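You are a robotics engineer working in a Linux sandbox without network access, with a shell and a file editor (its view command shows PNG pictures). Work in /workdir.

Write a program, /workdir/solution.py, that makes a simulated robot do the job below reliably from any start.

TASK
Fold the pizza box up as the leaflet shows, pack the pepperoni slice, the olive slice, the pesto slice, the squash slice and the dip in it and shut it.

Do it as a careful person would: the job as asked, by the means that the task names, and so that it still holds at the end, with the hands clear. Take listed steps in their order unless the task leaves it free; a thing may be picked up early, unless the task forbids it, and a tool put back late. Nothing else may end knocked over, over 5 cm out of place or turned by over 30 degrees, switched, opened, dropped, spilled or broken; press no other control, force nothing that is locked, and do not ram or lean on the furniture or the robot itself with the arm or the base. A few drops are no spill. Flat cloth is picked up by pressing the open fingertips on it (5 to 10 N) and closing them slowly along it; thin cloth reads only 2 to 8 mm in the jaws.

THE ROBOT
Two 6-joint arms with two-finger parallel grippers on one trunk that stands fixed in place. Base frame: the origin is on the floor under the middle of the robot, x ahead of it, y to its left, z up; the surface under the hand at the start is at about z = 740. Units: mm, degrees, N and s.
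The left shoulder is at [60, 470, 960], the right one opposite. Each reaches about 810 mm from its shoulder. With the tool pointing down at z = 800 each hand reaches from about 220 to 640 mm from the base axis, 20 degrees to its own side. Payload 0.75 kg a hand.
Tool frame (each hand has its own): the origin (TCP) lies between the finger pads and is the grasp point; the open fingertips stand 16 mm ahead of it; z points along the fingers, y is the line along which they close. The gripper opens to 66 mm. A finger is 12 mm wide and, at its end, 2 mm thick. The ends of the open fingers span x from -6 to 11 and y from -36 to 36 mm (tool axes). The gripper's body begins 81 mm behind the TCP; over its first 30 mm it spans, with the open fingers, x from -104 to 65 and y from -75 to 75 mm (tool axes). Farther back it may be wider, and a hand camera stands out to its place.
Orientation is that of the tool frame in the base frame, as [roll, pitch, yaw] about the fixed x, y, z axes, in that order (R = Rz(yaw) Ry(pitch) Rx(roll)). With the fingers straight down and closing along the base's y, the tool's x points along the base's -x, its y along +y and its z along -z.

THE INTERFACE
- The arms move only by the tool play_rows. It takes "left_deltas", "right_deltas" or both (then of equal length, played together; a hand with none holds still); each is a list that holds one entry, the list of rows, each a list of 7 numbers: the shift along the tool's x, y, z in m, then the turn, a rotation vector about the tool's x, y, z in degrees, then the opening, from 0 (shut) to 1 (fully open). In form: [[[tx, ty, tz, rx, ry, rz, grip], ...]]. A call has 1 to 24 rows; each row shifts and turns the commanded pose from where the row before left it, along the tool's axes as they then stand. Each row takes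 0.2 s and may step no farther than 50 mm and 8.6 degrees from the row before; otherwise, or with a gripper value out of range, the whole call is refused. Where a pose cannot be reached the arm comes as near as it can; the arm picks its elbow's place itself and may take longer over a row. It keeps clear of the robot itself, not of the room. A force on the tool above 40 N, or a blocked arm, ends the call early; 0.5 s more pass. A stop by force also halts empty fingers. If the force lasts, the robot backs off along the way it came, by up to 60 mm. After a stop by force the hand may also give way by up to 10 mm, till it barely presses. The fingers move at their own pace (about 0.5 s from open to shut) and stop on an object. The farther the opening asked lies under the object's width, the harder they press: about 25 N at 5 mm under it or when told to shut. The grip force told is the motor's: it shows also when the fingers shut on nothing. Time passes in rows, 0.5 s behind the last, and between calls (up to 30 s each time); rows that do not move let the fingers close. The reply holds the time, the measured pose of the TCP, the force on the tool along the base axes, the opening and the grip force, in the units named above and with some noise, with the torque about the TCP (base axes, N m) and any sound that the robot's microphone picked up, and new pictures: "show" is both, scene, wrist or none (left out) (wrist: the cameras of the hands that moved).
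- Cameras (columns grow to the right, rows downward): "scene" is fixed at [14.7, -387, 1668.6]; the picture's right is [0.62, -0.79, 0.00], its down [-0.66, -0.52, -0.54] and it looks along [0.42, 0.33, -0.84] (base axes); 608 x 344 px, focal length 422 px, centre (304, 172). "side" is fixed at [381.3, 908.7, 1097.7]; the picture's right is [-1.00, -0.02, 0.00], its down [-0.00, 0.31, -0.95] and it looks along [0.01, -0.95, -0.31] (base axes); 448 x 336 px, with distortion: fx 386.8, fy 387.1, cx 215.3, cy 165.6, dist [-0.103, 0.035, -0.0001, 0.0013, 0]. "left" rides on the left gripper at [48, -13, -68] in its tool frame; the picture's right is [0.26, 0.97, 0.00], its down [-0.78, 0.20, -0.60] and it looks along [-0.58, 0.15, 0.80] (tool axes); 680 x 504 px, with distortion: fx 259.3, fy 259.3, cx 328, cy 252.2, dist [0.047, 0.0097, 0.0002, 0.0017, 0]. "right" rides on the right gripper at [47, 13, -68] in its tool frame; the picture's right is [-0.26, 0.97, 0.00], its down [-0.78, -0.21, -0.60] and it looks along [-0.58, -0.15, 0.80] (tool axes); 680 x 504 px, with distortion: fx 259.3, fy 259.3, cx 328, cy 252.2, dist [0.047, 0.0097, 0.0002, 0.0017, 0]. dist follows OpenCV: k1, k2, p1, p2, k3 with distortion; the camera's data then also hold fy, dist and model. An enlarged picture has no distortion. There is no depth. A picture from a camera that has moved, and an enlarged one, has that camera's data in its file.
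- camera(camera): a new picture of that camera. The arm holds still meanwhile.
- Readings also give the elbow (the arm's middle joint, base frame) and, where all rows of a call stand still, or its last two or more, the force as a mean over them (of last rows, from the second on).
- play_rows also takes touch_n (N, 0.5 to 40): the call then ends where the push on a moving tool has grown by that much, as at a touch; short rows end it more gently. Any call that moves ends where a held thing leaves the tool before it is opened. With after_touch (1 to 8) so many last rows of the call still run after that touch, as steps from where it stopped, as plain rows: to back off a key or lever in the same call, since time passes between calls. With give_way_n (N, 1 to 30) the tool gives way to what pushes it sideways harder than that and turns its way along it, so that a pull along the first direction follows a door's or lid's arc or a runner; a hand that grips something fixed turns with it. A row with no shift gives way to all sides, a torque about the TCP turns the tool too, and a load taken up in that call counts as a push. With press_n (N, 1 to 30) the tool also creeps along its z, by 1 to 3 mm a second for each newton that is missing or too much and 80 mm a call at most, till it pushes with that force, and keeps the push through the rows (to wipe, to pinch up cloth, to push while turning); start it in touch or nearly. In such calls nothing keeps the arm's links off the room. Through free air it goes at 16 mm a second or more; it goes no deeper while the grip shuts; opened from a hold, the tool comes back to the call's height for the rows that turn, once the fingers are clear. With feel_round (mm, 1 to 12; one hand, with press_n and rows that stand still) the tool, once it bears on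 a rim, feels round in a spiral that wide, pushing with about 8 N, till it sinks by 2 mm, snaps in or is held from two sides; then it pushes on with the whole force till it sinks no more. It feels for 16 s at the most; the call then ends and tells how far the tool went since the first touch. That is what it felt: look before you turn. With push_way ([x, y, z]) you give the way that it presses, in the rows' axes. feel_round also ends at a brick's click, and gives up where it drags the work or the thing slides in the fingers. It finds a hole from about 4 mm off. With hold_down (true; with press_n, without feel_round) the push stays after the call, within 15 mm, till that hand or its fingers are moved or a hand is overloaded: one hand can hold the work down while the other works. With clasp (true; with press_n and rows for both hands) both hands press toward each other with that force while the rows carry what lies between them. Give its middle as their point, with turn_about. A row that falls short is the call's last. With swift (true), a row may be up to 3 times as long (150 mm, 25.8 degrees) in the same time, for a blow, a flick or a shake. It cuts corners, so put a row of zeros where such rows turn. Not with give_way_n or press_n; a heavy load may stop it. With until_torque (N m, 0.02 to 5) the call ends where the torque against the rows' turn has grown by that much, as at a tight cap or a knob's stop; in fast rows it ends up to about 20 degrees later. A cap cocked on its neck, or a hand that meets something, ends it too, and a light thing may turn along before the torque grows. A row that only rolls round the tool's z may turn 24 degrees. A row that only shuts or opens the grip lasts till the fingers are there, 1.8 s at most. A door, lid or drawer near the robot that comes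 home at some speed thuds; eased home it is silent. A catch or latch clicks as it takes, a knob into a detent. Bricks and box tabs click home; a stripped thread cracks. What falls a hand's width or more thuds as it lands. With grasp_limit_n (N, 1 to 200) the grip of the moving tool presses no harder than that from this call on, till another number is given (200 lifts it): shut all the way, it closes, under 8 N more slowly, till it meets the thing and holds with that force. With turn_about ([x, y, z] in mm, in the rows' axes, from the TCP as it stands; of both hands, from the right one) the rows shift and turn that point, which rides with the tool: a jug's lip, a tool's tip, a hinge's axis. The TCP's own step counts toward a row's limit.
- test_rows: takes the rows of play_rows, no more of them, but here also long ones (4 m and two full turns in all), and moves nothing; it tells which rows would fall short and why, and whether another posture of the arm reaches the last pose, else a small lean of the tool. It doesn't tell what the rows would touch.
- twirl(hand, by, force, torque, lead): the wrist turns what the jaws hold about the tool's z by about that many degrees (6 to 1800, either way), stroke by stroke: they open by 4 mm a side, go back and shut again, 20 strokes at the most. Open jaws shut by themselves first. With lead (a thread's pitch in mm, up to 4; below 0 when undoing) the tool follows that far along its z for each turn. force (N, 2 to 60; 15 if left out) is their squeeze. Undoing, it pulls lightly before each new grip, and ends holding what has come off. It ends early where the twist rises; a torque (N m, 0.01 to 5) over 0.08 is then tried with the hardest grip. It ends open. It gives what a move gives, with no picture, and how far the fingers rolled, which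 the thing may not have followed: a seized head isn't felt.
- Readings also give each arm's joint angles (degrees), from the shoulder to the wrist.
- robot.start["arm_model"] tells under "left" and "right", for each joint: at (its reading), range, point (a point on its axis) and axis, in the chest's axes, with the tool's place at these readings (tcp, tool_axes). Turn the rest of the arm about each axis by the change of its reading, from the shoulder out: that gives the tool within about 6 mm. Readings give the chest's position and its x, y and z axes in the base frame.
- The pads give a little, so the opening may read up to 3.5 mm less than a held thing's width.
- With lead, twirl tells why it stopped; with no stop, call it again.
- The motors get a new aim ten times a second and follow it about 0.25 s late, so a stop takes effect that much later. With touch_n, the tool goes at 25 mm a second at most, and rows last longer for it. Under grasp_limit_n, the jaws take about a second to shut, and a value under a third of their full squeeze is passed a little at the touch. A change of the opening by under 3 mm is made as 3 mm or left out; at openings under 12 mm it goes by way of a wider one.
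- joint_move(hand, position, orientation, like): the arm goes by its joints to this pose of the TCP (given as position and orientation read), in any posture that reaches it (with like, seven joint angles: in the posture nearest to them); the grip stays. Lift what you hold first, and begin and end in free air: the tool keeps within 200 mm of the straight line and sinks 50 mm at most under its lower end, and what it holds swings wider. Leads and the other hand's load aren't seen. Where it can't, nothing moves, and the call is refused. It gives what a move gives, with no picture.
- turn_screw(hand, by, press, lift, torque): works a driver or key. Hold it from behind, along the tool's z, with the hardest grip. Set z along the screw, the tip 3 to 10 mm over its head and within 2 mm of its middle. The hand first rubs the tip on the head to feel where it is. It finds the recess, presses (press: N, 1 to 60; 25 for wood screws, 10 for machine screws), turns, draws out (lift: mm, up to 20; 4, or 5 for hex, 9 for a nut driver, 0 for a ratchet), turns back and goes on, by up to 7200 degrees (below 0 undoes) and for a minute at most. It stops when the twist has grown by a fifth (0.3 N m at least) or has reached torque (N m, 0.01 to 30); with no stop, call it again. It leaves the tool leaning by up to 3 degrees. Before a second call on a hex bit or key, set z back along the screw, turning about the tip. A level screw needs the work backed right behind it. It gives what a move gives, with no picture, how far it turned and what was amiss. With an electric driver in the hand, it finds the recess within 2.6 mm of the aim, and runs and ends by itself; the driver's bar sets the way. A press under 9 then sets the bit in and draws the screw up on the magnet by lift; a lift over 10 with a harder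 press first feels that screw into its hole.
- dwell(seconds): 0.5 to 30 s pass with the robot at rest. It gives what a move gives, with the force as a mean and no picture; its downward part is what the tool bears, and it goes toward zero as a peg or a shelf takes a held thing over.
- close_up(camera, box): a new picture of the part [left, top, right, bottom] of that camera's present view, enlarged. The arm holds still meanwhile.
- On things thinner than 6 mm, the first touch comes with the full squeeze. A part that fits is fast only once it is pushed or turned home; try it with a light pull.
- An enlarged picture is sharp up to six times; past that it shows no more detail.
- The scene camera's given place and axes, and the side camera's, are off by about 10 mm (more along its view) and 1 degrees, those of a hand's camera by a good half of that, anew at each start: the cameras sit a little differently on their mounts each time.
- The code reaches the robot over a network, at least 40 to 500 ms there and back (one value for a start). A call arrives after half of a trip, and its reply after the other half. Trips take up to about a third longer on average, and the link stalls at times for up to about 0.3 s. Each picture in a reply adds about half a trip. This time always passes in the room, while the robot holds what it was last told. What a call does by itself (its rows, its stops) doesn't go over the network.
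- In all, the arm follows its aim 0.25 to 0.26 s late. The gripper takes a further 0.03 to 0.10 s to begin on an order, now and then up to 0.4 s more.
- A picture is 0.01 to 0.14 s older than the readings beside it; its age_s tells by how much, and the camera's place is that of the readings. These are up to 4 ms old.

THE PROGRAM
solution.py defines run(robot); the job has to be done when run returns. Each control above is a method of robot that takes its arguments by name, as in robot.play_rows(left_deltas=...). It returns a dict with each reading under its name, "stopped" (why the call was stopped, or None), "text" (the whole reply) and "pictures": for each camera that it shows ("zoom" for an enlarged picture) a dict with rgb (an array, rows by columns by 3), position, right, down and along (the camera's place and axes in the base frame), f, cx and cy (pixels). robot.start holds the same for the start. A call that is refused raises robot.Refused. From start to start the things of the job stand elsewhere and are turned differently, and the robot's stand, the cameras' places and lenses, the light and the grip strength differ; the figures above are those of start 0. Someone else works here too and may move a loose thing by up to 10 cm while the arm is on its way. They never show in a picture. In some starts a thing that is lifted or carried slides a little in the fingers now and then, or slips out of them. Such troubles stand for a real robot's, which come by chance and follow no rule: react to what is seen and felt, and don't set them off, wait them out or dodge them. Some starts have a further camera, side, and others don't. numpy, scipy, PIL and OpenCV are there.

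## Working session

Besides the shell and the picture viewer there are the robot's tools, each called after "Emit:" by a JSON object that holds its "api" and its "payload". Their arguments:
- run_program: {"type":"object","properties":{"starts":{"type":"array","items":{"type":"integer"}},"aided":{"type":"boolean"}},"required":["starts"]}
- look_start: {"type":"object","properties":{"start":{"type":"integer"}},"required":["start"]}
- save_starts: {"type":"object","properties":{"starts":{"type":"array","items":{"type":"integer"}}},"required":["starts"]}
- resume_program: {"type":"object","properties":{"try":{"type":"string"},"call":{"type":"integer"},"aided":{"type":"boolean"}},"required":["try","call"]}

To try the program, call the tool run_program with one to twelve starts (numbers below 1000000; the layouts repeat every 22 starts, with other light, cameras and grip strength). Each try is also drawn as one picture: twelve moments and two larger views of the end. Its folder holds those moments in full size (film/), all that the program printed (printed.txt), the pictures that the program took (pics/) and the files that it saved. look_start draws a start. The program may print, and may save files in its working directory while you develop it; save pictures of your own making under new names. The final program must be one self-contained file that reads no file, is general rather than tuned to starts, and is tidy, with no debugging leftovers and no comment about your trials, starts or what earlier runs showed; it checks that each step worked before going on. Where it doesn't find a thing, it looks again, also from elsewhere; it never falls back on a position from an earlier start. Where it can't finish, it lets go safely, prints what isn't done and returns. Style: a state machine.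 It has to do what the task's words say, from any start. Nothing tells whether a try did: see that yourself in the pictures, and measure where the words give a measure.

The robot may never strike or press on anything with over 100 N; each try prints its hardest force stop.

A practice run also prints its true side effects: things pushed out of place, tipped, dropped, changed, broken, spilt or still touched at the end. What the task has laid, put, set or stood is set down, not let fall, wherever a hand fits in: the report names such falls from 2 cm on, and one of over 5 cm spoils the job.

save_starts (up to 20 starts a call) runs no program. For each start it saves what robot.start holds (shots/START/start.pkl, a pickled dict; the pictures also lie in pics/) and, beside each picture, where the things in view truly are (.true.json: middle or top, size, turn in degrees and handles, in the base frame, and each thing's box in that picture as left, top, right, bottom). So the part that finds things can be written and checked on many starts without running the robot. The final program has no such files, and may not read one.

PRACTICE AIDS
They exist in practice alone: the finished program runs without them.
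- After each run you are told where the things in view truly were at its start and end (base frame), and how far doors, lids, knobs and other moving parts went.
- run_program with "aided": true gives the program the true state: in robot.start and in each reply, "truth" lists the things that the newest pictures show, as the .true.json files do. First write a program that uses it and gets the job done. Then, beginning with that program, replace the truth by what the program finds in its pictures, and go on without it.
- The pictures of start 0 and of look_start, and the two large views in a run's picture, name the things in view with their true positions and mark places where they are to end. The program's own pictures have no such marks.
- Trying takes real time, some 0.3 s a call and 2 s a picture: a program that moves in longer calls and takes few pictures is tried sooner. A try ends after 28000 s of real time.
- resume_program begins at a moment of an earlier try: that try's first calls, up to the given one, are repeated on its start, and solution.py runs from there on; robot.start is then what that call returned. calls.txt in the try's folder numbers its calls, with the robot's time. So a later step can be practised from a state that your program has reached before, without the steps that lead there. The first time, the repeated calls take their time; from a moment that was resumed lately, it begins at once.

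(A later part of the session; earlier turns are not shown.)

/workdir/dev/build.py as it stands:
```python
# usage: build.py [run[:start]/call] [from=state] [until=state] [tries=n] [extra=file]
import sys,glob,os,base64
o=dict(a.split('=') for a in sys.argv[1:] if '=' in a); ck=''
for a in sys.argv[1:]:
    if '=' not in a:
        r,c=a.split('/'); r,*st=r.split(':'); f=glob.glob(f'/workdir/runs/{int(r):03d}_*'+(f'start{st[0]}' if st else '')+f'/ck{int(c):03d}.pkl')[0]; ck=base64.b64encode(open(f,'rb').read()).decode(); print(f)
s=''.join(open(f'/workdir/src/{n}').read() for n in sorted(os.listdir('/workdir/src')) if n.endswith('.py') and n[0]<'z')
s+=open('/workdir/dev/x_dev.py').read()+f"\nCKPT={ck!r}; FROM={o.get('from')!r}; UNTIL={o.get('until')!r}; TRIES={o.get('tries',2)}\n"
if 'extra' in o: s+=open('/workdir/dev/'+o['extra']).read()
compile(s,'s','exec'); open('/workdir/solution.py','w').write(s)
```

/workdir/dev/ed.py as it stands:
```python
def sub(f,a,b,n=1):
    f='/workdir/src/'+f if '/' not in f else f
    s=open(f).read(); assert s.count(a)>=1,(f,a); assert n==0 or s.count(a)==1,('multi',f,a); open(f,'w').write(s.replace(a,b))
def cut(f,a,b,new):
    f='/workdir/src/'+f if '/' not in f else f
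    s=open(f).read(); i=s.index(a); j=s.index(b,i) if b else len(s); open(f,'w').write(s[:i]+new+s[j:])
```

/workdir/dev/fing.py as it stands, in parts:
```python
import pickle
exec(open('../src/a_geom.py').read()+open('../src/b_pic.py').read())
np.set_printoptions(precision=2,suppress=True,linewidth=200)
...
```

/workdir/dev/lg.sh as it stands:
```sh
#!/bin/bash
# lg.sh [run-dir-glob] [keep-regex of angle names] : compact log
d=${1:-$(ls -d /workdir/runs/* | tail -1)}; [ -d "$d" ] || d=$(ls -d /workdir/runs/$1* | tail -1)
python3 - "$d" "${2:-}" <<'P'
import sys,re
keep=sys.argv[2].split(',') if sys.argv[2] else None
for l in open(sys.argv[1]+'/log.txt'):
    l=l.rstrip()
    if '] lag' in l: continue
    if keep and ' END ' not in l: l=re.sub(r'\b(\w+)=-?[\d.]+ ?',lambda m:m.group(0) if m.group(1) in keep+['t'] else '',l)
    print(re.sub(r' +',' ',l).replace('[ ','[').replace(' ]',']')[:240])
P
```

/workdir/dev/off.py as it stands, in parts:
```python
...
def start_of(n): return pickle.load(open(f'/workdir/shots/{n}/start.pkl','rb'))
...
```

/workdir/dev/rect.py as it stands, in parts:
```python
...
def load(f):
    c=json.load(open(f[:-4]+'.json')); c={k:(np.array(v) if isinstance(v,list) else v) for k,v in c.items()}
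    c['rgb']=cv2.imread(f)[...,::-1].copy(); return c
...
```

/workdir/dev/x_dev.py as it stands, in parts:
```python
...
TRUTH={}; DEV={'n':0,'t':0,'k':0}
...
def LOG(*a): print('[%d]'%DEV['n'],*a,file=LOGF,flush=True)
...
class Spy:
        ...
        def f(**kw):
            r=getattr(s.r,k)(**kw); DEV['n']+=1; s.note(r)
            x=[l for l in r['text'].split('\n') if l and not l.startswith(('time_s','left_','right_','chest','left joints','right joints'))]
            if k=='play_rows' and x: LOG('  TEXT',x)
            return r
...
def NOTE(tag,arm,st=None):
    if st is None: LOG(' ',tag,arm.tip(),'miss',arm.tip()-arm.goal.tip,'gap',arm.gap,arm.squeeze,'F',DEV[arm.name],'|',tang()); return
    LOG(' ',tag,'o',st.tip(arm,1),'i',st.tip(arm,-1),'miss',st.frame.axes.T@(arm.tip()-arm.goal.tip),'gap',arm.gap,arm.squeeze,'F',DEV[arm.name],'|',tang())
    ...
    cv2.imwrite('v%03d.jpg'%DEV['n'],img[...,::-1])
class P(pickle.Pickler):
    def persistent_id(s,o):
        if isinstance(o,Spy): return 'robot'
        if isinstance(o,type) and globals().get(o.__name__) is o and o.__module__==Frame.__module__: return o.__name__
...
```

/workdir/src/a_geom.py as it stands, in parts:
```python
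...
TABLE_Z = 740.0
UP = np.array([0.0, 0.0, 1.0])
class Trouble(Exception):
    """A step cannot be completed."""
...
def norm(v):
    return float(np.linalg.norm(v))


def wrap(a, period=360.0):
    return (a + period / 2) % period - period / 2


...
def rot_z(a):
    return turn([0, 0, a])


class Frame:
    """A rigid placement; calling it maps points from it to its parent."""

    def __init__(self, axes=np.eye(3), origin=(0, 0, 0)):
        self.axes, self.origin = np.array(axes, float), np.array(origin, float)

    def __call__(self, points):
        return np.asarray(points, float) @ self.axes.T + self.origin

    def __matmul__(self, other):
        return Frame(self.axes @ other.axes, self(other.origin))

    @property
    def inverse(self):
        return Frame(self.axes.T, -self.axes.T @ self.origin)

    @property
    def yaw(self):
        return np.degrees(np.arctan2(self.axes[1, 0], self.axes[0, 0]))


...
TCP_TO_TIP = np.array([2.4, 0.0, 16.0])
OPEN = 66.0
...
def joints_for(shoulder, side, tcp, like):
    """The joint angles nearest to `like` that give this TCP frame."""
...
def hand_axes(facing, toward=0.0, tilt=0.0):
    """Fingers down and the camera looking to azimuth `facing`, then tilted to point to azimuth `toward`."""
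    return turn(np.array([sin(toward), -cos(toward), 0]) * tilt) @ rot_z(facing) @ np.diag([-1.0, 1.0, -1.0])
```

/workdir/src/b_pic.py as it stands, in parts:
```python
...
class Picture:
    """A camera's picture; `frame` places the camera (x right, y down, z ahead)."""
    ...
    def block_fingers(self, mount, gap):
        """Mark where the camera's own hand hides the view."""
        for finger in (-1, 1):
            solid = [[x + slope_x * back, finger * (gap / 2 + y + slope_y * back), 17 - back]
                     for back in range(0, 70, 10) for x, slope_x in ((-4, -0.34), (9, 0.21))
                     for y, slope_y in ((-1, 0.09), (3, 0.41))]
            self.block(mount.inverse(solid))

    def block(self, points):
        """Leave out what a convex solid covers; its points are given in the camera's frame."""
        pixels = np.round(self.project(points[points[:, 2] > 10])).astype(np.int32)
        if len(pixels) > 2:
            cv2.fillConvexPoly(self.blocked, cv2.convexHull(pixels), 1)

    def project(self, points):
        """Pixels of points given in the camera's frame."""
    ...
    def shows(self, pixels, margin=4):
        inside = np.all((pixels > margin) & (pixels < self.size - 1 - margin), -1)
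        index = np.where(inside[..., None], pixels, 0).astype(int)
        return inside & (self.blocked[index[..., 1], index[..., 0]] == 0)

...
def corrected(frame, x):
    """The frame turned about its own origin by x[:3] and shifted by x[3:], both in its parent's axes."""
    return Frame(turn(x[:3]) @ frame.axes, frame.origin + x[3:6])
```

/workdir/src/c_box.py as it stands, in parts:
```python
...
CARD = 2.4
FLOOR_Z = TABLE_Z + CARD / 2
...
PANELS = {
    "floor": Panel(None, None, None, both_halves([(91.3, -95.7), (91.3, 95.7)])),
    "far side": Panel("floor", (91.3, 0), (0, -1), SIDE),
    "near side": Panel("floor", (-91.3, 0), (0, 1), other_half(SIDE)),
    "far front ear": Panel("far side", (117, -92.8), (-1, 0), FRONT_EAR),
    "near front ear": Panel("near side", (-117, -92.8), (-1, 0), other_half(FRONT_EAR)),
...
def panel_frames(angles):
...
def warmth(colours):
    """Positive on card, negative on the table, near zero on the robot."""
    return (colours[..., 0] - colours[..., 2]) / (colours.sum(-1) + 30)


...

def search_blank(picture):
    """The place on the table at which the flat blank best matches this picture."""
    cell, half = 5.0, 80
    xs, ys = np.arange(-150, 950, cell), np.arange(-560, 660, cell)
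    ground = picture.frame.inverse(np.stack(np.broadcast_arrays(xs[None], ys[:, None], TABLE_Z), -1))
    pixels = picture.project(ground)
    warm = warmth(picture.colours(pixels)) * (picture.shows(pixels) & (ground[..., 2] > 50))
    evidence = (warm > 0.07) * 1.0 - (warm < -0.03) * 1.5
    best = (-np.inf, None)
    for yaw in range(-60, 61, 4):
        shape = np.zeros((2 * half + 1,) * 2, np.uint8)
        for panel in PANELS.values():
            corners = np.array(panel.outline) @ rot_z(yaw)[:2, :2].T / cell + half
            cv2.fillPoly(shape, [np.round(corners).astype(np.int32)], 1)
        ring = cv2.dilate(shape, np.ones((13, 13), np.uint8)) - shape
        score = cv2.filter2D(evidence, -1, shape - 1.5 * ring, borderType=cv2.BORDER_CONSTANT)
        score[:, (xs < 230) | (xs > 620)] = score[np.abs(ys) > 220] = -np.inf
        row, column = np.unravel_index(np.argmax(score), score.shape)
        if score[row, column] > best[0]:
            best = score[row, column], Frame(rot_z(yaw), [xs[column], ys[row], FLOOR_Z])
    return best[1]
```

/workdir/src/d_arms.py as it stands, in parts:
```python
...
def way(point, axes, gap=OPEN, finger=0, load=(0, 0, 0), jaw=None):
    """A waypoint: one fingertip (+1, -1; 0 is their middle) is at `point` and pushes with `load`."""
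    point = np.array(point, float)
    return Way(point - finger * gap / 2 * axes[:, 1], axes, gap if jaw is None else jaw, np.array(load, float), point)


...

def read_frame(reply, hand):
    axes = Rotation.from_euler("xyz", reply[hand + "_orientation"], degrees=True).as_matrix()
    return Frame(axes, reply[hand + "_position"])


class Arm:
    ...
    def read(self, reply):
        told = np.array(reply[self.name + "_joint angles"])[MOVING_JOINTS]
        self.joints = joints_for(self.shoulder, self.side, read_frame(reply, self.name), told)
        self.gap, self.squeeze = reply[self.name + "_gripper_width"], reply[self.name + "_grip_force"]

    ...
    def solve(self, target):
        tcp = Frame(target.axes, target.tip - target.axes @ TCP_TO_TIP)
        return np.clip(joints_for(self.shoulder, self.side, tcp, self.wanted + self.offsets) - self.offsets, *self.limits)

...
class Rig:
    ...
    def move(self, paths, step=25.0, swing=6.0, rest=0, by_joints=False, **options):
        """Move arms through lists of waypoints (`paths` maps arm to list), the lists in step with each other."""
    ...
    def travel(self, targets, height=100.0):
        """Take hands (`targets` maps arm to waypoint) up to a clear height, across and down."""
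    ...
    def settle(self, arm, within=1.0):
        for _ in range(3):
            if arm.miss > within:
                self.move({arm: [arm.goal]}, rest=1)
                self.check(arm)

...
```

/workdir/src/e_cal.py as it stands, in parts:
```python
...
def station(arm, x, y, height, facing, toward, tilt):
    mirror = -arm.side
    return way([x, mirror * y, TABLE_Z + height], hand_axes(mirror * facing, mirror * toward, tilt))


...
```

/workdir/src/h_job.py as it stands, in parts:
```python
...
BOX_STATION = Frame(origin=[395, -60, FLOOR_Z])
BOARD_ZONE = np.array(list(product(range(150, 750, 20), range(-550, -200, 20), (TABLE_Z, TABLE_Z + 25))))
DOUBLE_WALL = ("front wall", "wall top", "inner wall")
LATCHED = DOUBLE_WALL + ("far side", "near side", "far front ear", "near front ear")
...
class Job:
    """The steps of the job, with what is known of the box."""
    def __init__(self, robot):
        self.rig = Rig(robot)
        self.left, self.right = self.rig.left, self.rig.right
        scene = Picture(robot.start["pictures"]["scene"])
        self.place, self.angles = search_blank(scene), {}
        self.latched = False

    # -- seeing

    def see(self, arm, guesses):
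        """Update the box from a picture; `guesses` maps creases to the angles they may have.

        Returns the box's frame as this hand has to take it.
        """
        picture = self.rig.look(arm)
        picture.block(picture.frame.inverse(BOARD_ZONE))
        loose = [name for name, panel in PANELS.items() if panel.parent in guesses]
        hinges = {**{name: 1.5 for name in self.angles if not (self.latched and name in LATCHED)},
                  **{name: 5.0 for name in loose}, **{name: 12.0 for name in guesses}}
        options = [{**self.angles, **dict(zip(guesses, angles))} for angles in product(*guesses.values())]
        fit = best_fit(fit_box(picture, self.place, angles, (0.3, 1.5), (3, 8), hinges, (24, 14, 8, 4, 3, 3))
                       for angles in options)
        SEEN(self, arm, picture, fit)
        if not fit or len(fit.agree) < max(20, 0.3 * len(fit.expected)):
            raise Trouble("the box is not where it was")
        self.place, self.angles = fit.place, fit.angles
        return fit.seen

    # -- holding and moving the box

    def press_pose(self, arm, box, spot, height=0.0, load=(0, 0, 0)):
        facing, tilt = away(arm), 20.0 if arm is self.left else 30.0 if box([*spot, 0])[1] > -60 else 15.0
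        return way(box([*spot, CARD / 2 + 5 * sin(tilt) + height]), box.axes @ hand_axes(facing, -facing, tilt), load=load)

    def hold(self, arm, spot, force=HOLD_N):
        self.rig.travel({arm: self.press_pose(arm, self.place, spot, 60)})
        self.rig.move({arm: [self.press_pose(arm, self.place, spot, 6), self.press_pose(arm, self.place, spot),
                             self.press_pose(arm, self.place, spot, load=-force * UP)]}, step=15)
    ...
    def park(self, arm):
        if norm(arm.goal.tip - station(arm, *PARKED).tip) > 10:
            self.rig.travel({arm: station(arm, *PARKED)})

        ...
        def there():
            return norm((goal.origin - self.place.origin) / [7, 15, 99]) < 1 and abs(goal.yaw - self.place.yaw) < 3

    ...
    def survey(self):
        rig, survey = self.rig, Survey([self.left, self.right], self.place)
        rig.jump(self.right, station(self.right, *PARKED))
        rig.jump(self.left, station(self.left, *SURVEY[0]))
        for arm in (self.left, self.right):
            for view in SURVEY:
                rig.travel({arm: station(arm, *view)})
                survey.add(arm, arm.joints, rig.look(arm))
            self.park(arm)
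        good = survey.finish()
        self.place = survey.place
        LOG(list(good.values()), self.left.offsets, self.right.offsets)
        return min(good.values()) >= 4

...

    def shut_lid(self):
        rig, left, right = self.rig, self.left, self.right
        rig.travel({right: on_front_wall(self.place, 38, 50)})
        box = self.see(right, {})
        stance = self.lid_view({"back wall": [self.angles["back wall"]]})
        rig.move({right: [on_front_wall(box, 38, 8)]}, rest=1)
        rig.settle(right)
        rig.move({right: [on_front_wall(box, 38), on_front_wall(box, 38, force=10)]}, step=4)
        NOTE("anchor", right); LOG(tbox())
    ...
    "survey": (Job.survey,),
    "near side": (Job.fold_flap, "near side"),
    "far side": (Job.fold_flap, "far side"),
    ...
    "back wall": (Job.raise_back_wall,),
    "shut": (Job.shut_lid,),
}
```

View /tmp/m.png

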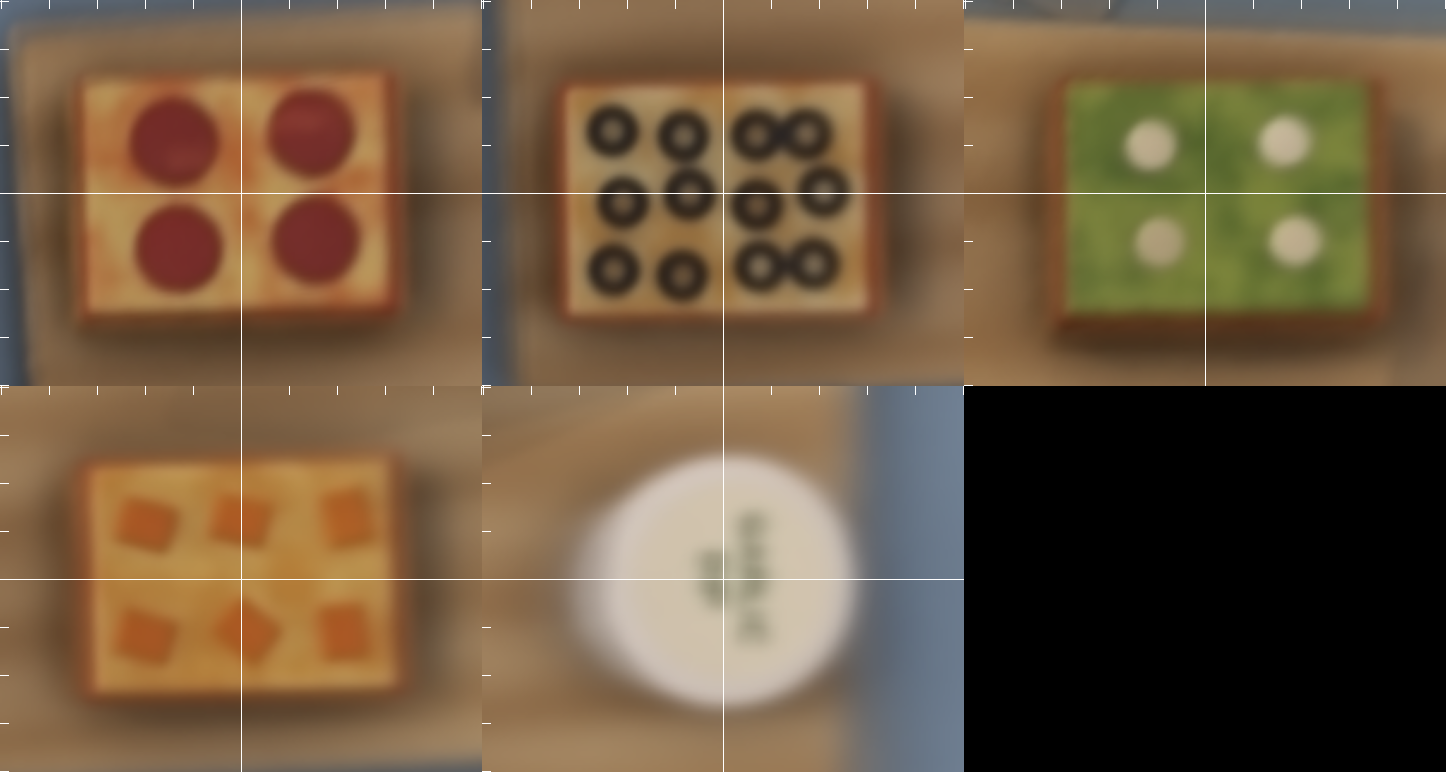

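```bash
cd /workdir/dev; cat > /tmp/a.py <<'E'
import pickle,numpy as np
out,cols=pickle.load(open('/tmp/foodmean.pkl','rb'))
def at(r,x,y): return r[int((40-y)*2)-2:int((40-y)*2)+3,int((x+50)*2)-2:int((x+50)*2)+3].mean((0,1)).round()
P={'pep':[(-14,11),(15,-10),(0,0),(-28,15),(26,0),(-33,0),(0,-26),(0,32),(45,0)],'oli':[(-23,16.5),(-23,13),(0,7),(-15,-10),(-33,0),(0,25),(0,-33)],'pes':[(-11,10),(19,-10),(0,0),(25,0),(-20,-18),(-31,0),(36,0),(0,-28)],'squ':[(-20,11),(21,-11),(0,0),(10,-20),(-20,0),(-33,0),(33,0),(0,32)],'dip':[(0,15),(-12,0),(0,23),(6,0),(-28,0),(0,33),(40,0)]}
for r,(k,ps) in zip(out,P.items()): print(k,[tuple(map(int,at(r,*p))) for p in ps])
for k,acc in cols.items():
    m=np.array([np.log(a[50:-50,60:-60]+8).mean((0,1)) for a in acc]); f=np.stack([m[:,0]-m[:,1],m[:,1]-m[:,2],m.mean(1)],1); print(k,f.mean(0).round(2),f.std(0).round(2))
E
python3 /tmp/a.py
```

```text
pep [(116, 45, 41), (116, 46, 43), (178, 120, 68), (176, 121, 69), (179, 120, 70), (144, 98, 58), (103, 64, 37), (132, 105, 77), (112, 86, 60)]
oli [(64, 52, 38), (100, 85, 65), (155, 132, 93), (153, 119, 75), (139, 89, 55), (111, 76, 48), (106, 80, 56)]
pes [(187, 170, 140), (189, 172, 141), (105, 117, 53), (94, 109, 49), (110, 120, 56), (121, 79, 44), (113, 76, 44), (85, 54, 31)]
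squ [(167, 86, 37), (170, 88, 37), (183, 138, 71), (182, 136, 71), (179, 131, 65), (131, 79, 46), (132, 87, 53), (120, 93, 65)]
dip [(209, 196, 173), (208, 194, 172), (207, 193, 181), (157, 153, 128), (166, 153, 142), (152, 120, 84), (100, 114, 130)]
pepperoni slice [0.61 0.29 4.48] [0.02 0.   0.05]
olive slice [0.2  0.31 4.41] [0.03 0.04 0.08]
pesto slice [-0.05  0.57  4.7 ] [0.02 0.04 0.02]
squash slice [0.38 0.68 4.73] [0.03 0.05 0.08]
dip [0.06 0.11 5.25] [0.02 0.02 0.07]
```

```bash
cd /workdir/dev; cat > /workdir/src/g_food.py <<'E'
# ---------------------------------------------------------------- the food

BOARD = [[(-150, -88, 10), (150, -88, 10), (150, 88, 10), (-150, 88, 10)]]
SLICE, TUB = (70.0, 52.0, 18.0), (51.0, 51.0, 21.0)
CRUST, WOOD = (125, 75, 45), (135, 110, 85)
Food = namedtuple("Food", "size ground topping radii columns rows")
FOODS = {
    "pepperoni slice": Food(SLICE, (178, 122, 69), (116, 45, 42), (-1, 9), (14.5,), (11.3,)),
    "olive slice": Food(SLICE, (155, 125, 85), (45, 37, 30), (2, 5.3), (7, 21), (0, 14)),
    "pesto slice": Food(SLICE, (105, 117, 53), (188, 171, 140), (-1, 5.3), (14,), (10,)),
    "squash slice": Food(SLICE, (182, 136, 68), (168, 87, 37), (-1, 6), (0, 20.5), (11.7,)),
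    "dip": Food(TUB, WOOD, (208, 195, 175), (-1, 25.5), (0,), (0,)),
}
FORGIVEN = np.array([0.6, 0.6, 0.9])  # the share of an overall cast or shade that a match does not count


def tones(colours):
    """Red against green, green against blue, and brightness."""
    red, green, blue = np.moveaxis(np.log(np.asarray(colours, np.float32) + 8), -1, 0)
    return np.stack([1.5 * (red - green), 1.5 * (green - blue), (red + green + blue) / 3], -1)


def grid(half_x, half_y, cell):
    xs, ys = (np.arange(-int(half / cell), int(half / cell) + 1) * cell for half in (half_x, half_y))
    return np.stack(np.broadcast_arrays(xs[None], ys[:, None], 0.0), -1)


def top_view(food, cell):
    """How a food looks from above, long side along x."""
    half = np.array(food.size[:2]) / 2 + (5 if food.size == TUB else 0)
    points = np.abs(grid(*half, cell)[..., :2])
    colours = np.full(points.shape[:2] + (3,), food.ground, np.float32)
    for spot in product(food.columns, food.rows):
        distance = np.linalg.norm(points - spot, axis=-1)
        colours[(distance > food.radii[0]) & (distance < food.radii[1])] = food.topping
    if food.size == SLICE:
        colours[np.any(points > (32, 24), -1)] = CRUST
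    return tones(cv2.GaussianBlur(colours, (0, 0), 1.6 / cell, borderType=cv2.BORDER_REPLICATE))


def match_food(picture, food, place, span, yaws, cell):
    """The best match for a food within `span` of a place under it: its misfit (0 is perfect) and its place."""
    look = top_view(food, cell)
    ones, contrast = np.ones(look.shape[:2], np.float32), look.var((0, 1)).sum()
    points = grid(span + look.shape[1] * cell / 2, span + look.shape[0] * cell / 2, cell) + UP * food.size[2]
    best = (np.inf, place)

    def total(image, weights=ones):
        return cv2.matchTemplate(image, np.ascontiguousarray(weights), cv2.TM_CCORR)

    for yaw in yaws:
        frame = corrected(place, [0, 0, yaw, 0, 0, 0])
        ahead = picture.frame.inverse(frame(points))
        pixels = picture.project(ahead)
        shown = (picture.shows(pixels) & (ahead[..., 2] > 30)).astype(np.float32)
        image = cv2.GaussianBlur(tones(picture.colours(pixels)), (0, 0), 1.0 / cell) * shown[..., None]
        count = np.maximum(total(shown), 1)
        squares = total((image**2).sum(-1)) - 2 * total(image, look) + total(shown, (look**2).sum(-1))
        cast = sum(share * (total(image[..., k].copy()) - total(shown, look[..., k]))**2 for k, share in enumerate(FORGIVEN))
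        misfit = (squares - cast / count) / count / contrast + 0.3 * (1 - count / ones.size) + 9 * (count < 0.7 * ones.size)
        row, column = np.unravel_index(np.argmin(misfit), misfit.shape)
        if misfit[row, column] < best[0]:
            middle = points[row + look.shape[0] // 2, column + look.shape[1] // 2] * [1, 1, 0]
            best = float(misfit[row, column]), Frame(frame.axes, frame(middle))
    return best


def find_food(picture, food, place, span):
    """Search coarsely in all turns, then finely; returns the misfit and the place."""
    turns = ([0], [0]) if food.size == TUB else (range(-90, 90, 9), np.arange(-7.5, 8, 1.5))
    place = match_food(picture, food, place, span, turns[0], 2.0)[1]
    misfit, place = match_food(picture, food, place, 6, turns[1], 0.7)
    return misfit, Frame(rot_z(wrap(place.yaw, 180)), place.origin)


E
cat > /tmp/a.py <<'E'
exec(open('off.py').read())
np.set_printoptions(precision=2)
for n in range(22):
    s=start_of(n); p=Picture(s['pictures']['right']); 
    m=read_frame(s,'right').inverse@p.frame; p.block_fingers(m,66); T={}
    for cam in('scene','right'): T.update({t['name']:t for t in json.load(open(f'/workdir/shots/{n}/pics/000_{cam}.true.json'))['things']})
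    o=[]; t0=time.time()
    for k,f in FOODS.items():
        c,pl=find_food(p,f,Frame(origin=[420,-250,750]),280); t=T[k]; d=pl.origin[:2]-t['centre'][:2]
        ok=norm(d)<45
        # best false match
        if ok:
            q=Picture(s['pictures']['right']); q.blocked=p.blocked.copy(); q.block(q.frame.inverse(pl([[a,b,18] for a in(-25,25) for b in(-20,20)])))
            c2=find_food(q,f,Frame(origin=[420,-250,750]),280)[0]
            o.append('%s %.2f/%.2f (%3.0f %3.0f %3.0f)'%(k[:3],c,c2,*d,wrap(pl.yaw-t['yaw']-90,180)))
        else: o.append('%s  -- /%.2f              '%(k[:3],c))
    print('%2d'%n,' | '.join(o),'%.1f'%(time.time()-t0))
E
python3 /tmp/a.py
```

```text
 0 pep 1.28/1.35 ( 24 -11   2) | oli  -- /1.26               | pes 1.46/1.86 (-33  -8   4) | squ 0.49/2.59 ( -4  -5   2) | dip 0.39/1.17 ( -7  -2   3) 6.7
 1 pep 0.79/1.30 (  3 -19   4) | oli  -- /1.25               | pes 0.35/1.89 ( -2 -19   0) | squ 0.49/3.21 ( -2 -17   0) | dip  -- /1.25               6.4
 2 pep 0.44/1.15 (-18  22   6) | oli  -- /1.14               | pes 0.20/1.67 (-18  29   4) | squ 1.77/2.00 (-21  35 -88) | dip  -- /1.16               6.5
 3 pep 0.40/1.37 (-10 -29   5) | oli  -- /1.11               | pes  -- /1.74               | squ 0.66/3.23 (-11 -21   2) | dip  -- /1.41               5.4
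 4 pep 0.35/1.23 (-10  24   2) | oli 0.93/1.27 (-11  20  -1) | pes 1.42/1.79 (-35  24   2) | squ 1.20/2.54 (-11  18  -2) | dip  -- /1.21               7.3
 5 pep 0.20/1.40 (-20  23   2) | oli 0.70/1.19 (-20  22   2) | pes 1.33/1.87 (-24  18  16) | squ 0.57/3.03 (-25  25   0) | dip 0.70/1.32 (-33  26   8) 7.6
 6 pep 0.35/1.22 ( 13   9   2) | oli  -- /1.05               | pes  -- /1.65               | squ 0.51/2.49 ( 14   7  -0) | dip 0.67/1.24 ( 20   8  -3) 5.7
 7 pep 0.43/1.37 ( -5   5  -2) | oli  -- /1.10               | pes 0.93/1.94 ( -9  -1  -4) | squ 0.54/2.83 (-13   2  -2) | dip 0.41/1.32 (-15  -3   4) 6.6
 8 pep 0.25/1.28 ( -6  -4   4) | oli 0.81/1.21 ( -4  -2   2) | pes 1.86/1.89 (-38  -3   0) | squ 0.52/3.25 ( -7   2   2) | dip 0.77/1.03 (-10   0  -3) 7.6
 9 pep  -- /1.14               | oli  -- /1.00               | pes 1.14/1.88 (-10  17   2) | squ 0.45/2.48 ( -8  12   0) | dip  -- /1.06               5.6
10 pep  -- /1.42               | oli  -- /1.26               | pes 0.23/1.91 (-14   8  -0) | squ 0.53/3.60 (-15   6  -1) | dip 0.55/1.24 (-13   4  -2) 5.7
11 pep 0.27/1.26 (-11  12  -4) | oli  -- /1.04               | pes 1.75/1.90 (-41   5 -11) | squ 0.47/2.63 (-22   2  -4) | dip 0.46/1.14 (-21  -7   1) 6.6
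12 pep 1.06/1.10 ( 38 -20  -0) | oli  -- /1.00               | pes 0.23/1.82 (  8 -18   0) | squ 0.39/2.38 (  8 -18   0) | dip 0.24/1.20 ( 11 -19   5) 6.7
13 pep 0.16/1.33 ( -5  27   2) | oli 0.74/1.10 ( -6  26   0) | pes 0.30/1.87 ( -6  29   2) | squ 0.41/2.87 ( -6  28   0) | dip 0.48/1.27 (-10  30  10) 7.6
14 pep 0.27/1.09 (  7  -9   2) | oli 0.71/1.21 (  8  -8   2) | pes 1.66/1.96 ( 32  -8   6) | squ 0.36/2.75 (  8  -7   0) | dip 0.62/1.30 (  8  -4   8) 7.5
15 pep 0.32/1.15 ( -5  -5   6) | oli  -- /1.14               | pes 1.48/1.66 (-32   3   8) | squ 0.47/2.15 ( -0   1   3) | dip 0.82/1.24 (  0   2  14) 6.6
16 pep 0.18/1.35 ( -1  -7   5) | oli 0.70/1.17 (  1  -8   2) | pes  -- /2.02               | squ 0.29/2.80 (  2  -4   2) | dip 0.36/1.24 (  3  -1   5) 6.6
17 pep  -- /0.50               | oli  -- /1.24               | pes 1.75/2.17 (-19 -37   3) | squ 1.23/3.08 ( 12 -33   1) | dip  -- /1.23               5.6
18 pep 0.20/1.12 ( 11 -12  -0) | oli 0.59/1.14 (  5 -12  -4) | pes  -- /1.91               | squ 1.72/2.74 (  3 -21  -2) | dip  -- /1.25               6.5
19 pep  -- /1.33               | oli  -- /1.00               | pes 0.16/1.81 ( -1   2   2) | squ 0.45/2.37 (  4   1   2) | dip  -- /1.12               5.5
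20 pep 0.15/1.16 ( 16 -15   6) | oli 0.66/1.06 ( 22 -15   4) | pes 0.16/1.83 ( 16  -4   6) | squ 0.29/2.73 ( 26  -6   4) | dip 0.28/1.25 ( 29   3   3) 7.4
21 pep  -- /1.14               | oli  -- /1.02               | pes 0.55/1.69 (-10 -18   2) | squ 0.74/2.23 ( -7 -14   1) | dip  -- /1.10               5.6
```

```bash
cd /workdir/dev; cat > /tmp/e.py <<'E'
import sys; sys.path.insert(0,'/workdir/dev')
from ed import *
cut('c_box.py','def search_blank(picture):',None,'''def box_faces(angles):
    frames = panel_frames(angles)
    return [frames[name]([(u, v, 0) for u, v in panel.outline]) for name, panel in PANELS.items()]


def search(picture, faces, place, span, yaws, cell=5.0):
    """Where near `place` a tan thing made of these faces best matches the picture; returns a score too."""
    half, eye = int(420 / cell), picture.frame.origin
    ground = grid(span[0] + half * cell, span[1] + half * cell, cell) + place.origin
    ahead = picture.frame.inverse(ground)
    pixels = picture.project(ahead)
    warm = warmth(picture.colours(pixels)) * (picture.shows(pixels) & (ahead[..., 2] > 50))
    evidence = (warm > 0.07) * np.float32(1) - (warm < -0.03) * np.float32(1.5)
    best = (-np.inf, place)
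    for yaw in yaws:
        turned, shape = corrected(place, [0, 0, yaw, 0, 0, 0]), np.zeros((2 * half + 1,) * 2, np.uint8)
        for corners in map(turned, faces):
            shadow = eye + (corners - eye) * (eye[2] - place.origin[2]) / np.maximum(eye[2] - corners[:, 2:], 30)
            cv2.fillPoly(shape, [np.round((shadow - place.origin)[:, :2] / cell + half).astype(np.int32)], 1)
        ring = cv2.dilate(shape, np.ones((int(60 / cell) + 1,) * 2, np.uint8)) - shape
        score = cv2.matchTemplate(evidence, (shape - 1.5 * ring).astype(np.float32), cv2.TM_CCORR) / shape.sum()
        row, column = np.unravel_index(np.argmax(score), score.shape)
        if score[row, column] > best[0]:
            best = score[row, column], Frame(turned.axes, ground[row + half, column + half])
    return best


def search_blank(picture):
    return search(picture, box_faces({}), Frame(origin=[425, 0, FLOOR_Z]), (195, 220), range(-60, 61, 4))[1]


''')
cut('g_food.py','def grid(','def top_view(','')
sub('a_geom.py','class Frame:','''def grid(half_x, half_y, cell):
    """Level points about the origin, x along the columns and y down the rows."""
    xs, ys = (np.arange(-int(half / cell), int(half / cell) + 1) * cell for half in (half_x, half_y))
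    return np.stack(np.broadcast_arrays(xs[None], ys[:, None], 0.0), -1)


def block_corners(size):
    """The corners of a block that stands on the origin."""
    return np.array(list(product((-0.5, 0.5), (-0.5, 0.5), (0, 1)))) * size


class Frame:''')
sub('g_food.py','''BOARD = [[(-150, -88, 10), (150, -88, 10), (150, 88, 10), (-150, 88, 10)]]
SLICE, TUB = (70.0, 52.0, 18.0), (51.0, 51.0, 21.0)''','''BOARD, SLICE, TUB = (300.0, 176.0, 10.0), (70.0, 52.0, 18.0), (51.0, 51.0, 21.0)''')
s=open('/workdir/src/g_food.py').read()+'''def search_board(picture):
    top = [block_corners(BOARD)[[1, 3, 7, 5]]]
    place = search(picture, top, Frame(origin=[430, -340, TABLE_Z]), (170, 130), range(-45, 46, 5))[1]
    return search(picture, top, place, (10, 10), range(-4, 5), 2.5)


def at_food(place, height, jaw=OPEN):
    """The waypoint at which the fingertips lie either side of a food, so far above what it stands on."""
    return way(place([-np.tan(np.radians(10)) * (height - 8), 0, height]), place.axes @ hand_axes(0, 0, 10), jaw)


'''
open('/workdir/src/g_food.py','w').write(s)
sub('h_job.py','''BOARD_ZONE = np.array(list(product(range(150, 750, 20), range(-550, -200, 20), (TABLE_Z, TABLE_Z + 25))))
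''','''SLOTS = {"pepperoni slice": (-42, 36.5, 0), "olive slice": (-42, -33.5, 0), "pesto slice": (42, 36.5, 0),
         "squash slice": (42, -33.5, 0), "dip": (0, 1.5, -90)}
OVERVIEWS = ((300, 330, 190, 0, 0, 0), (400, 300, 190, 0, 0, 0), (320, 430, 190, 0, 0, 0), (310, 190, 190, 0, 0, 0),
             (300, 70, 190, 0, 0, 0))
''')
sub('h_job.py','''        self.latched = False
''','''        self.latched, self.board, self.foods = False, None, {}
''')
sub('h_job.py','''    def see(self, arm, guesses):''','''    def see(self, arm, guesses, picture=None):''')
sub('h_job.py','''        picture = self.rig.look(arm)
        picture.block(picture.frame.inverse(BOARD_ZONE))
''','''        picture = picture or self.rig.look(arm)
        picture.block(picture.frame.inverse(self.board(grid(BOARD[0] / 2 + 5, BOARD[1] / 2 + 5, 7.7).reshape(-1, 3) + 5 * UP)))
''')
sub('h_job.py','''    # -- holding and moving the box
''','''    def find_board(self):
        for view in OVERVIEWS:
            self.rig.travel({self.right: station(self.right, *view)})
            score, self.board = search_board(self.rig.look(self.right))
            LOG("board", score, self.board.origin, self.board.yaw)
            if score > 0.5:
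                return True
        return False

    def standing(self, place):
        """The place, put at the height of what is under it: the box's floor, the board or the table."""
        in_box = np.abs(self.place.inverse(place.origin)[:2]).max() < 90
        on_board = np.all(np.abs(self.board.inverse(place.origin)[:2]) < np.array(BOARD[:2]) / 2)
        return Frame(place.axes, [*place.origin[:2], TABLE_Z + (CARD if in_box else BOARD[2] * on_board)])

    def spot(self, name, picture, near, span):
        """Look for a food in a picture; returns whether it is there."""
        misfit, place = find_food(picture, FOODS[name], near, span)
        if self.standing(place).origin[2] != near.origin[2]:
            misfit, place = find_food(picture, FOODS[name], self.standing(place), 20)
        FOUND(name, misfit, place, picture)
        if misfit < 0.9:
            self.foods[name] = place
        return misfit < 0.9

    def hover_over(self, name):
        """Bring the right hand over a food, wherever it now is; returns the picture from there."""
        rig, arm = self.rig, self.right
        for view in (None,) + OVERVIEWS:
            if view:
                rig.travel({arm: station(arm, *view)})
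                if not self.spot(name, rig.look(arm), Frame(origin=[420, -220, TABLE_Z + BOARD[2]]), 320):
                    continue
            while name in self.foods:
                last = self.foods.pop(name)
                rig.travel({arm: at_food(last, 85)}, 90)
                picture = rig.look(arm)
                if self.spot(name, picture, last, 130) and norm(self.foods[name].origin - last.origin) < 20:
                    return picture
        raise Trouble(f"the {name} is nowhere to be seen")

    # -- holding and moving the box
''')
sub('h_job.py','''        self.place = survey.place
''','''        self.place = survey.place
''')
sub('h_job.py','''    "near side": (Job''','''    "board": (Job.find_board,),
    "near side": (Job''')
sub('h_job.py','''    def shut_lid(self):''','''    def pack(self, name):
        rig, arm, size = self.rig, self.right, FOODS[name].size
        u, v, yaw = SLOTS[name]
        slot = Frame(rot_z(yaw), [u, v, CARD / 2])

        def in_slot():
            off = (self.place @ slot).inverse @ self.foods[name]
            return norm(off.origin[:2]) < 9 and (size == TUB or abs(wrap(off.yaw, 180)) < 12)

        self.park(self.left)
        self.hover_over(name)
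        if in_slot():
            return True
        start = self.foods[name]
        rig.move({arm: [at_food(start, 30)]}, rest=1)
        rig.settle(arm)
        rig.move({arm: [at_food(start, 6)]}, step=12, rest=1)
        rig.move({arm: [at_food(start, 6, 0)]}, rest=9, grasp_limit_n=4)
        NOTE("gripped", arm)
        if abs(arm.gap - size[1]) > 8:
            rig.move({arm: [at_food(start, 6)] * 3 + [at_food(start, 85)]})
            return False
        rig.move({arm: [at_food(start, 20, 0), at_food(start, TABLE_Z + 76 - start.origin[2], 0), at_food(self.place @ slot, 74, 0)]},
                 step=20, rest=1)
        NOTE("carried", arm)
        picture = rig.look(arm)
        picture.block(picture.frame.inverse((arm.tcp @ read_way(at_food(Frame(), 6)).inverse)(block_corners(size) * 1.15)))
        goal = self.see(arm, {}, picture) @ slot
        rig.move({arm: [at_food(goal, 70, 0), at_food(goal, 30, 0)]}, step=15, rest=1)
        rig.settle(arm)
        rig.move({arm: [at_food(goal, 4.5, 0)]}, step=6, rest=2)
        NOTE("set", arm)
        self.foods[name] = goal
        rig.move({arm: [at_food(goal, 4.5, size[1] + 10)] * 4 + [at_food(goal, height, size[1] + 10) for height in (25, 85)]}, step=15)
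        if size == TUB:
            self.foods[name] = Frame(origin=goal.origin)
        self.hover_over(name)
        return in_slot()

    def make_room(self):
        """Open the shut fingers between each pair of slices, which parts them and leaves room for the dip."""
        rig, arm = self.rig, self.right
        parted = True
        for u in (-42, 42):
            middle = Frame(origin=[u, 1.5, CARD / 2])
            pair = [name for name, slot in SLOTS.items() if slot[0] == u]
            rig.travel({arm: at_food(self.place @ middle, 85)}, 90)
            picture = rig.look(arm)
            for name in pair:
                self.spot(name, picture, self.foods[name], 40)
            goal = self.see(arm, {}, picture) @ middle
            gap = Frame(goal.axes, goal([0, np.mean([goal.inverse(self.foods[name].origin)[1] for name in pair]), 0]))
            rig.move({arm: [at_food(gap, 60, 3), at_food(gap, 28, 3)]}, rest=3)
            rig.settle(arm)
            rig.move({arm: [at_food(gap, 5, 3)] + [at_food(goal, 5, jaw) for jaw in (12, 20, 28, 36, 43, 43, 43)]}, step=6)
            NOTE("parted", arm)
            rig.move({arm: [at_food(goal, 5, 30)] * 2 + [at_food(goal, 60, 30), at_food(goal, 100)]}, rest=2)
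            picture = rig.look(arm)
            parted &= all(self.spot(name, picture, self.foods[name], 40) and abs(goal.inverse(self.foods[name].origin)[1]) > 50
                          for name in pair)
        return parted

    def shut_lid(self):''')
sub('h_job.py','''    "shut": (Job''','''    **{name: (Job.pack, name) for name in FOODS if name != "dip"},
    "room for the dip": (Job.make_room,),
    "dip": (Job.pack, "dip"),
    "shut": (Job''')
sub('d_arms.py','''def read_frame(''','''def read_way(target):
    return Frame(target.axes, target.tip - target.axes @ TCP_TO_TIP)


def read_frame(''')
sub('d_arms.py','''        tcp = Frame(target.axes, target.tip - target.axes @ TCP_TO_TIP)
        return np.clip(joints_for(self.shoulder, self.side, tcp, self.wanted + self.offsets) - self.offsets, *self.limits)''','''        joints = joints_for(self.shoulder, self.side, read_way(target), self.wanted + self.offsets)
        return np.clip(joints - self.offsets, *self.limits)''')
sub('/workdir/dev/x_dev.py','class P(pickle','''def FOUND(name,misfit,place,p):
    t=TRUTH.get(name,{}); LOG(' food',name,'%.2f'%misfit,place.origin,'%.0f'%place.yaw,'| T',t.get('centre'),t.get('yaw'),t.get('tilt'))
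    pickle.dump((name,p.frame.axes,p.frame.origin,np.packbits(p.blocked),place.axes,place.origin,t),open('f%03d%s.pkl'%(DEV['n'],name[:3]),'wb'))
class P(pickle''')
sub('/workdir/dev/x_dev.py',"'handles'","'handles'",0) if 0 else None
E
python3 /tmp/e.py; sed -i 's/read_way/tcp_of/g' ../src/*.py; cat > p2.py <<'E'
def PATCH(job):
    job.foods={}; job.board=None; job.find_board()
E
cat > /tmp/a.py <<'E'
exec(open('off.py').read())
for n in range(22):
    s=start_of(n); p=Picture(s['pictures']['right']); 
    m=read_frame(s,'right').inverse@p.frame; p.block_fingers(m,66); T={}
    for cam in('scene','right'): T.update({t['name']:t for t in json.load(open(f'/workdir/shots/{n}/pics/000_{cam}.true.json'))['things']})
    t0=time.time(); sc,b=search_board(p); q=search_blank(Picture(s['pictures']['scene']))
    print(n,'%.2f'%sc,b.origin[:2],'%.0f'%b.yaw,T.get('serving board',{}).get('centre'),T.get('serving board',{}).get('yaw',-90)+90,'| blank',q.origin[:2]-T['pizza box']['centre'][:2],'%.0f'%(q.yaw-T['pizza box']['yaw']),'%.1f'%(time.time()-t0))
E
python3 /tmp/a.py
```

```text
0 1.41 [ 465. -345.] -3 [463.0, -336.0, 745.0] -3.0 | blank [ 4. -3.] 1 0.2
1 1.35 [ 380. -350.] -5 None 0 | blank [0. 7.] 1 0.2
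2 1.35 [ 440.  -282.5] -7 None 0 | blank [-22.  31.] -2 0.2
3 1.52 [ 437.5 -350. ] 11 [446.0, -324.0, 745.0] 6.0 | blank [-7. 33.] 2 0.2
4 1.41 [ 462.5 -310. ] -9 [470.0, -330.0, 745.0] -7.0 | blank [25.  0.] 3 0.2
5 1.92 [ 430.  -287.5] -7 [451.0, -312.0, 745.0] -8.0 | blank [17. 37.] 0 0.2
6 1.49 [ 432.5 -342.5] 1 [419.0, -351.0, 745.0] 3.0 | blank [-21. -13.] 2 0.2
7 1.62 [ 392.5 -320. ] -8 [405.0, -321.0, 745.0] -4.0 | blank [10. 23.] -1 0.2
8 1.62 [ 430.  -327.5] 7 None 0 | blank [-15.  -9.] -3 0.2
9 1.26 [ 385. -310.] 6 [385.0, -319.0, 745.0] 5.0 | blank [ 8. 22.] 0 0.2
10 1.25 [ 367.5 -302.5] 3 None 0 | blank [ 4. 14.] 2 0.2
11 1.70 [ 387.5 -302.5] -7 [403.0, -306.0, 745.0] -1.0 | blank [ 11. -13.] 2 0.2
12 1.54 [ 407.5 -375. ] -5 [391.0, -354.0, 745.0] -5.0 | blank [ 17. -15.] 0 0.2
13 2.06 [ 422.5 -295. ] -9 [429.0, -324.0, 745.0] -10.0 | blank [20. -2.] 1 0.2
14 1.92 [ 455.  -322.5] -7 [442.0, -312.0, 745.0] -8.0 | blank [18. -3.] 0 0.2
15 1.55 [ 485. -325.] -11 [484.0, -323.0, 745.0] -14.0 | blank [ 18. -30.] 2 0.2
16 1.91 [ 412.5 -320. ] -5 None 0 | blank [7. 5.] 0 0.2
17 1.53 [ 447.5 -350. ] -9 [428.0, -310.0, 745.0] -9.0 | blank [ -7. -40.] -1 0.2
18 1.49 [ 440.  -322.5] -5 None 0 | blank [ 8. 13.] 1 0.2
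19 1.29 [ 397.5 -307.5] 8 [388.0, -308.0, 745.0] 5.0 | blank [-8.  9.] -1 0.2
20 1.83 [ 430.  -337.5] 3 [397.0, -330.0, 745.0] -3.0 | blank [10. 24.] 2 0.2
21 1.01 [ 387.5 -322.5] -2 [388.0, -303.0, 745.0] 1.0 | blank [-41.  -4.] -1 0.2
```

```bash
cd /workdir/dev; python3 build.py 49/529 from="pepperoni slice" extra=p2.py
```

```text
/workdir/runs/049_start8/ck529.pkl
```

Emit:
{"api": "resume_program", "payload": {"try": "049_start8", "call": 529, "aided": true}}

```text
start 8: the program ran to its end; ended at 1270 s after 39 calls; force stops 0; side effects: none; picture: runs/051_start8/film.png
truly, at the start (base frame, mm): pizza box middle [355.0, 49.0, 741.0], turned 3.0 degrees; pepperoni slice middle [326.0, -290.0, 759.0], turned -89.0 degrees; pizza box inside top [355.0, 50.0, 742.0], turned 3.0 degrees; olive slice middle [332.0, -380.0, 759.0], turned -88.0 degrees; pesto slice middle [434.0, -284.0, 759.0], turned -84.0 degrees; squash slice middle [440.0, -374.0, 759.0], turned -88.0 degrees; dip middle [539.0, -323.0, 760.0], turned -87.0 degrees; pizza box left front ear middle [245.0, -78.0, 741.0], turned to -0.0 degrees (shut 90.0, open 0.0); pizza box front wall middle [361.0, -72.0, 741.0], turned to -0.0 degrees (shut 90.0, open 0.0); pizza box left side middle [239.0, 44.0, 741.0], turned to 0.0 degrees (shut 90.0, open 0.0); pizza box wall top middle [362.0, -100.0, 741.0], turned to -0.0 degrees (shut 90.0, open 0.0); pizza box inner wall middle [363.0, -128.0, 741.0], turned to -0.0 degrees (shut 90.0, open 0.0); pizza box right front ear middle [477.0, -68.0, 741.0], turned to -0.0 degrees (shut 90.0, open 0.0); pizza box right side middle [472.0, 54.0, 741.0], turned to 0.0 degrees (shut 90.0, open 0.0); pizza box left back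 ear middle [234.0, 164.0, 741.0], turned to 0.0 degrees (shut 90.0, open 0.0); pizza box back wall middle [350.0, 170.0, 741.0], turned to -0.0 degrees (shut 90.0, open 0.0)
truly, at the end (base frame, mm): pizza box middle [398.0, -78.0, 741.0], turned -1.0 degrees; pepperoni slice middle [358.0, -46.0, 751.0], turned -91.0 degrees; pizza box inside top [398.0, -77.0, 742.0], turned -1.0 degrees; olive slice middle [332.0, -380.0, 759.0], turned -88.0 degrees; pesto slice middle [434.0, -284.0, 759.0], turned -84.0 degrees; squash slice middle [440.0, -374.0, 759.0], turned -88.0 degrees; dip middle [539.0, -323.0, 760.0], turned -87.0 degrees; pizza box lid flap middle [404.0, 220.0, 869.0], turned to 74.8 degrees (shut 90.0, open 0.0); pizza box left side middle [306.0, -77.0, 767.0], turned to 89.3 degrees (shut 90.0, open 0.0); pizza box left back ear middle [336.0, 16.0, 767.0], turned to 89.5 degrees (shut 90.0, open 0.0); pizza box wall top middle [396.0, -171.0, 792.0], turned to 91.2 degrees (shut 90.0, open 0.0); pizza box inner wall middle [396.0, -168.0, 767.0], turned to 88.0 degrees (shut 90.0, open 0.0); pizza box front wall middle [396.0, -174.0, 767.0], turned to 89.4 degrees (shut 90.0, open 0.0); pizza box left lid wing middle [313.0, 139.0, 826.0], turned to 83.8 degrees (shut 90.0, open 0.0); pizza box back wall middle [400.0, 40.0, 753.0], turned to 28.3 degrees (shut 90.0, open 0.0); pizza box lid middle [402.0, 143.0, 807.0], turned to -1.0 degrees (shut 90.0, open 0.0)
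truly, parts that move: pizza box left front ear turns from 90 (shut) to 0 (open) degrees: -0 at the start, -0 to 89.6 on the way, 89.6 at the end; pizza box front wall turns from 90 (shut) to 0 (open) degrees: -0 at the start, -0 to 89.4 on the way, 89.4 at the end; pizza box left side turns from 90 (shut) to 0 (open) degrees: 0 at the start, 0 to 89.3 on the way, 89.3 at the end; pizza box wall top turns from 90 (shut) to 0 (open) degrees: -0 at the start, -0 to 91.2 on the way, 91.2 at the end; pizza box inner wall turns from 90 (shut) to 0 (open) degrees: -0 at the start, -0 to 88 on the way, 88 at the end; pizza box right front ear turns from 90 (shut) to 0 (open) degrees: -0 at the start, -0 to 89.6 on the way, 89.6 at the end; pizza box right side turns from 90 (shut) to 0 (open) degrees: 0 at the start, 0 to 89.3 on the way, 89.3 at the end; pizza box left back ear turns from 90 (shut) to 0 (open) degrees: 0 at the start, 0 to 89.5 on the way, 89.5 at the end
EXC olive slice Trouble('the olive slice is nowhere to be seen')
calls 568 wt=91.2 iw=88 fw=89.4 ffe=89.6 ns=89.3 fs=89.3 nbe=89.5 fbe=88.1 lf=74.8 lid=-1 bw=28.3 fg=90.7 ng=83.8 nfe=89.6
```

```bash
cd /workdir; dev/lg.sh "" lid | grep -v tuck | cut -c1-200
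```

```text
[531] board 1.978214093598709 [432.5 -327.5 740.] 4.0
[531] STATE pepperoni slice t=1196
[534] food pepperoni slice 0.21 [324. -288.7 750.] 3 | T [326.0, -290.0, 759.0] -89.0 0
[536] food pepperoni slice 0.28 [324. -288.7 750.] 3 | T [326.0, -290.0, 759.0] -89.0 0
[539] gripped [325.6 -289. 756.1] miss [1.3 -0.3 0.1] gap 43.2 4.4 F [-4. -2. 3.] | lid=-1 
[540] END pepperoni slice False wt=91.2 iw=88 fw=89.4 ffe=89.6 ns=89.3 fs=89.3 nbe=89.5 fbe=88.1 lf=74.8 lid=-1 bw=28.3 fg=90.7 ng=83.8 nfe=89.6 ([398.0, -78.0], -1.0, 0)
[540] STATE pepperoni slice t=1216
[542] food pepperoni slice 0.27 [326.7 -288.5 750.] 4 | T [329.0, -290.0, 759.0] -87.0 0
[547] gripped [327.7 -288. 756.1] miss [0.7 0.6 0.1] gap 45.2 3.2 F [-5. -5. 2.] | lid=-1 
[548] carried [339.8 -37.9 817.1] miss [-1.8 -0.6 0.7] gap 45.1 2.7 F [-8. -12. 2.] | 
[549] see r 76 82 [395.4 -81.6] -1.1 lid=0 | T ([398.0, -78.0], -1.0, 0) 
[553] set [354.2 -44.8 748.8] miss [-0.5 -0.1 2.2] gap 45.1 2.6 F [-7. -10. 3.] | 
[556] food pepperoni slice 0.60 [356.1 -44. 742.4] 0 | T [358.0, -46.0, 751.0] -91.0 0
[556] END pepperoni slice True wt=91.2 iw=88 fw=89.4 ffe=89.6 ns=89.3 fs=89.3 nbe=89.5 fbe=88.1 lf=74.8 lid=-1 bw=28.3 fg=90.7 ng=83.8 nfe=89.6 ([398.0, -78.0], -1.0, 0)
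[556] STATE olive slice t=1245
[558] food olive slice 0.84 [328.6 -378.8 750.] 3 | T [332.0, -380.0, 759.0] -88.0 0
[560] food olive slice 1.53 [323.6 -309.4 750.] 86 | T [332.0, -380.0, 759.0] -88.0 0
[562] food olive slice 1.16 [404.2 -132.1 742.4] -2 | T [332.0, -380.0, 759.0] -88.0 0
[564] food olive slice 0.95 [329.3 -380. 750.] 3 | T [332.0, -380.0, 759.0] -88.0 0
[566] food olive slice 1.27 [404.3 -146. 742.4] 0 | T [332.0, -380.0, 759.0] -88.0 0
[568] food olive slice 1.26 [424.5 -61.5 742.4] 80 | T [332.0, -380.0, 759.0] -88.0 0
[568] [('run', 1549), ('pack', 1381), ('hover_over', 1147)] Trouble('the olive slice is nowhere to be seen')
```

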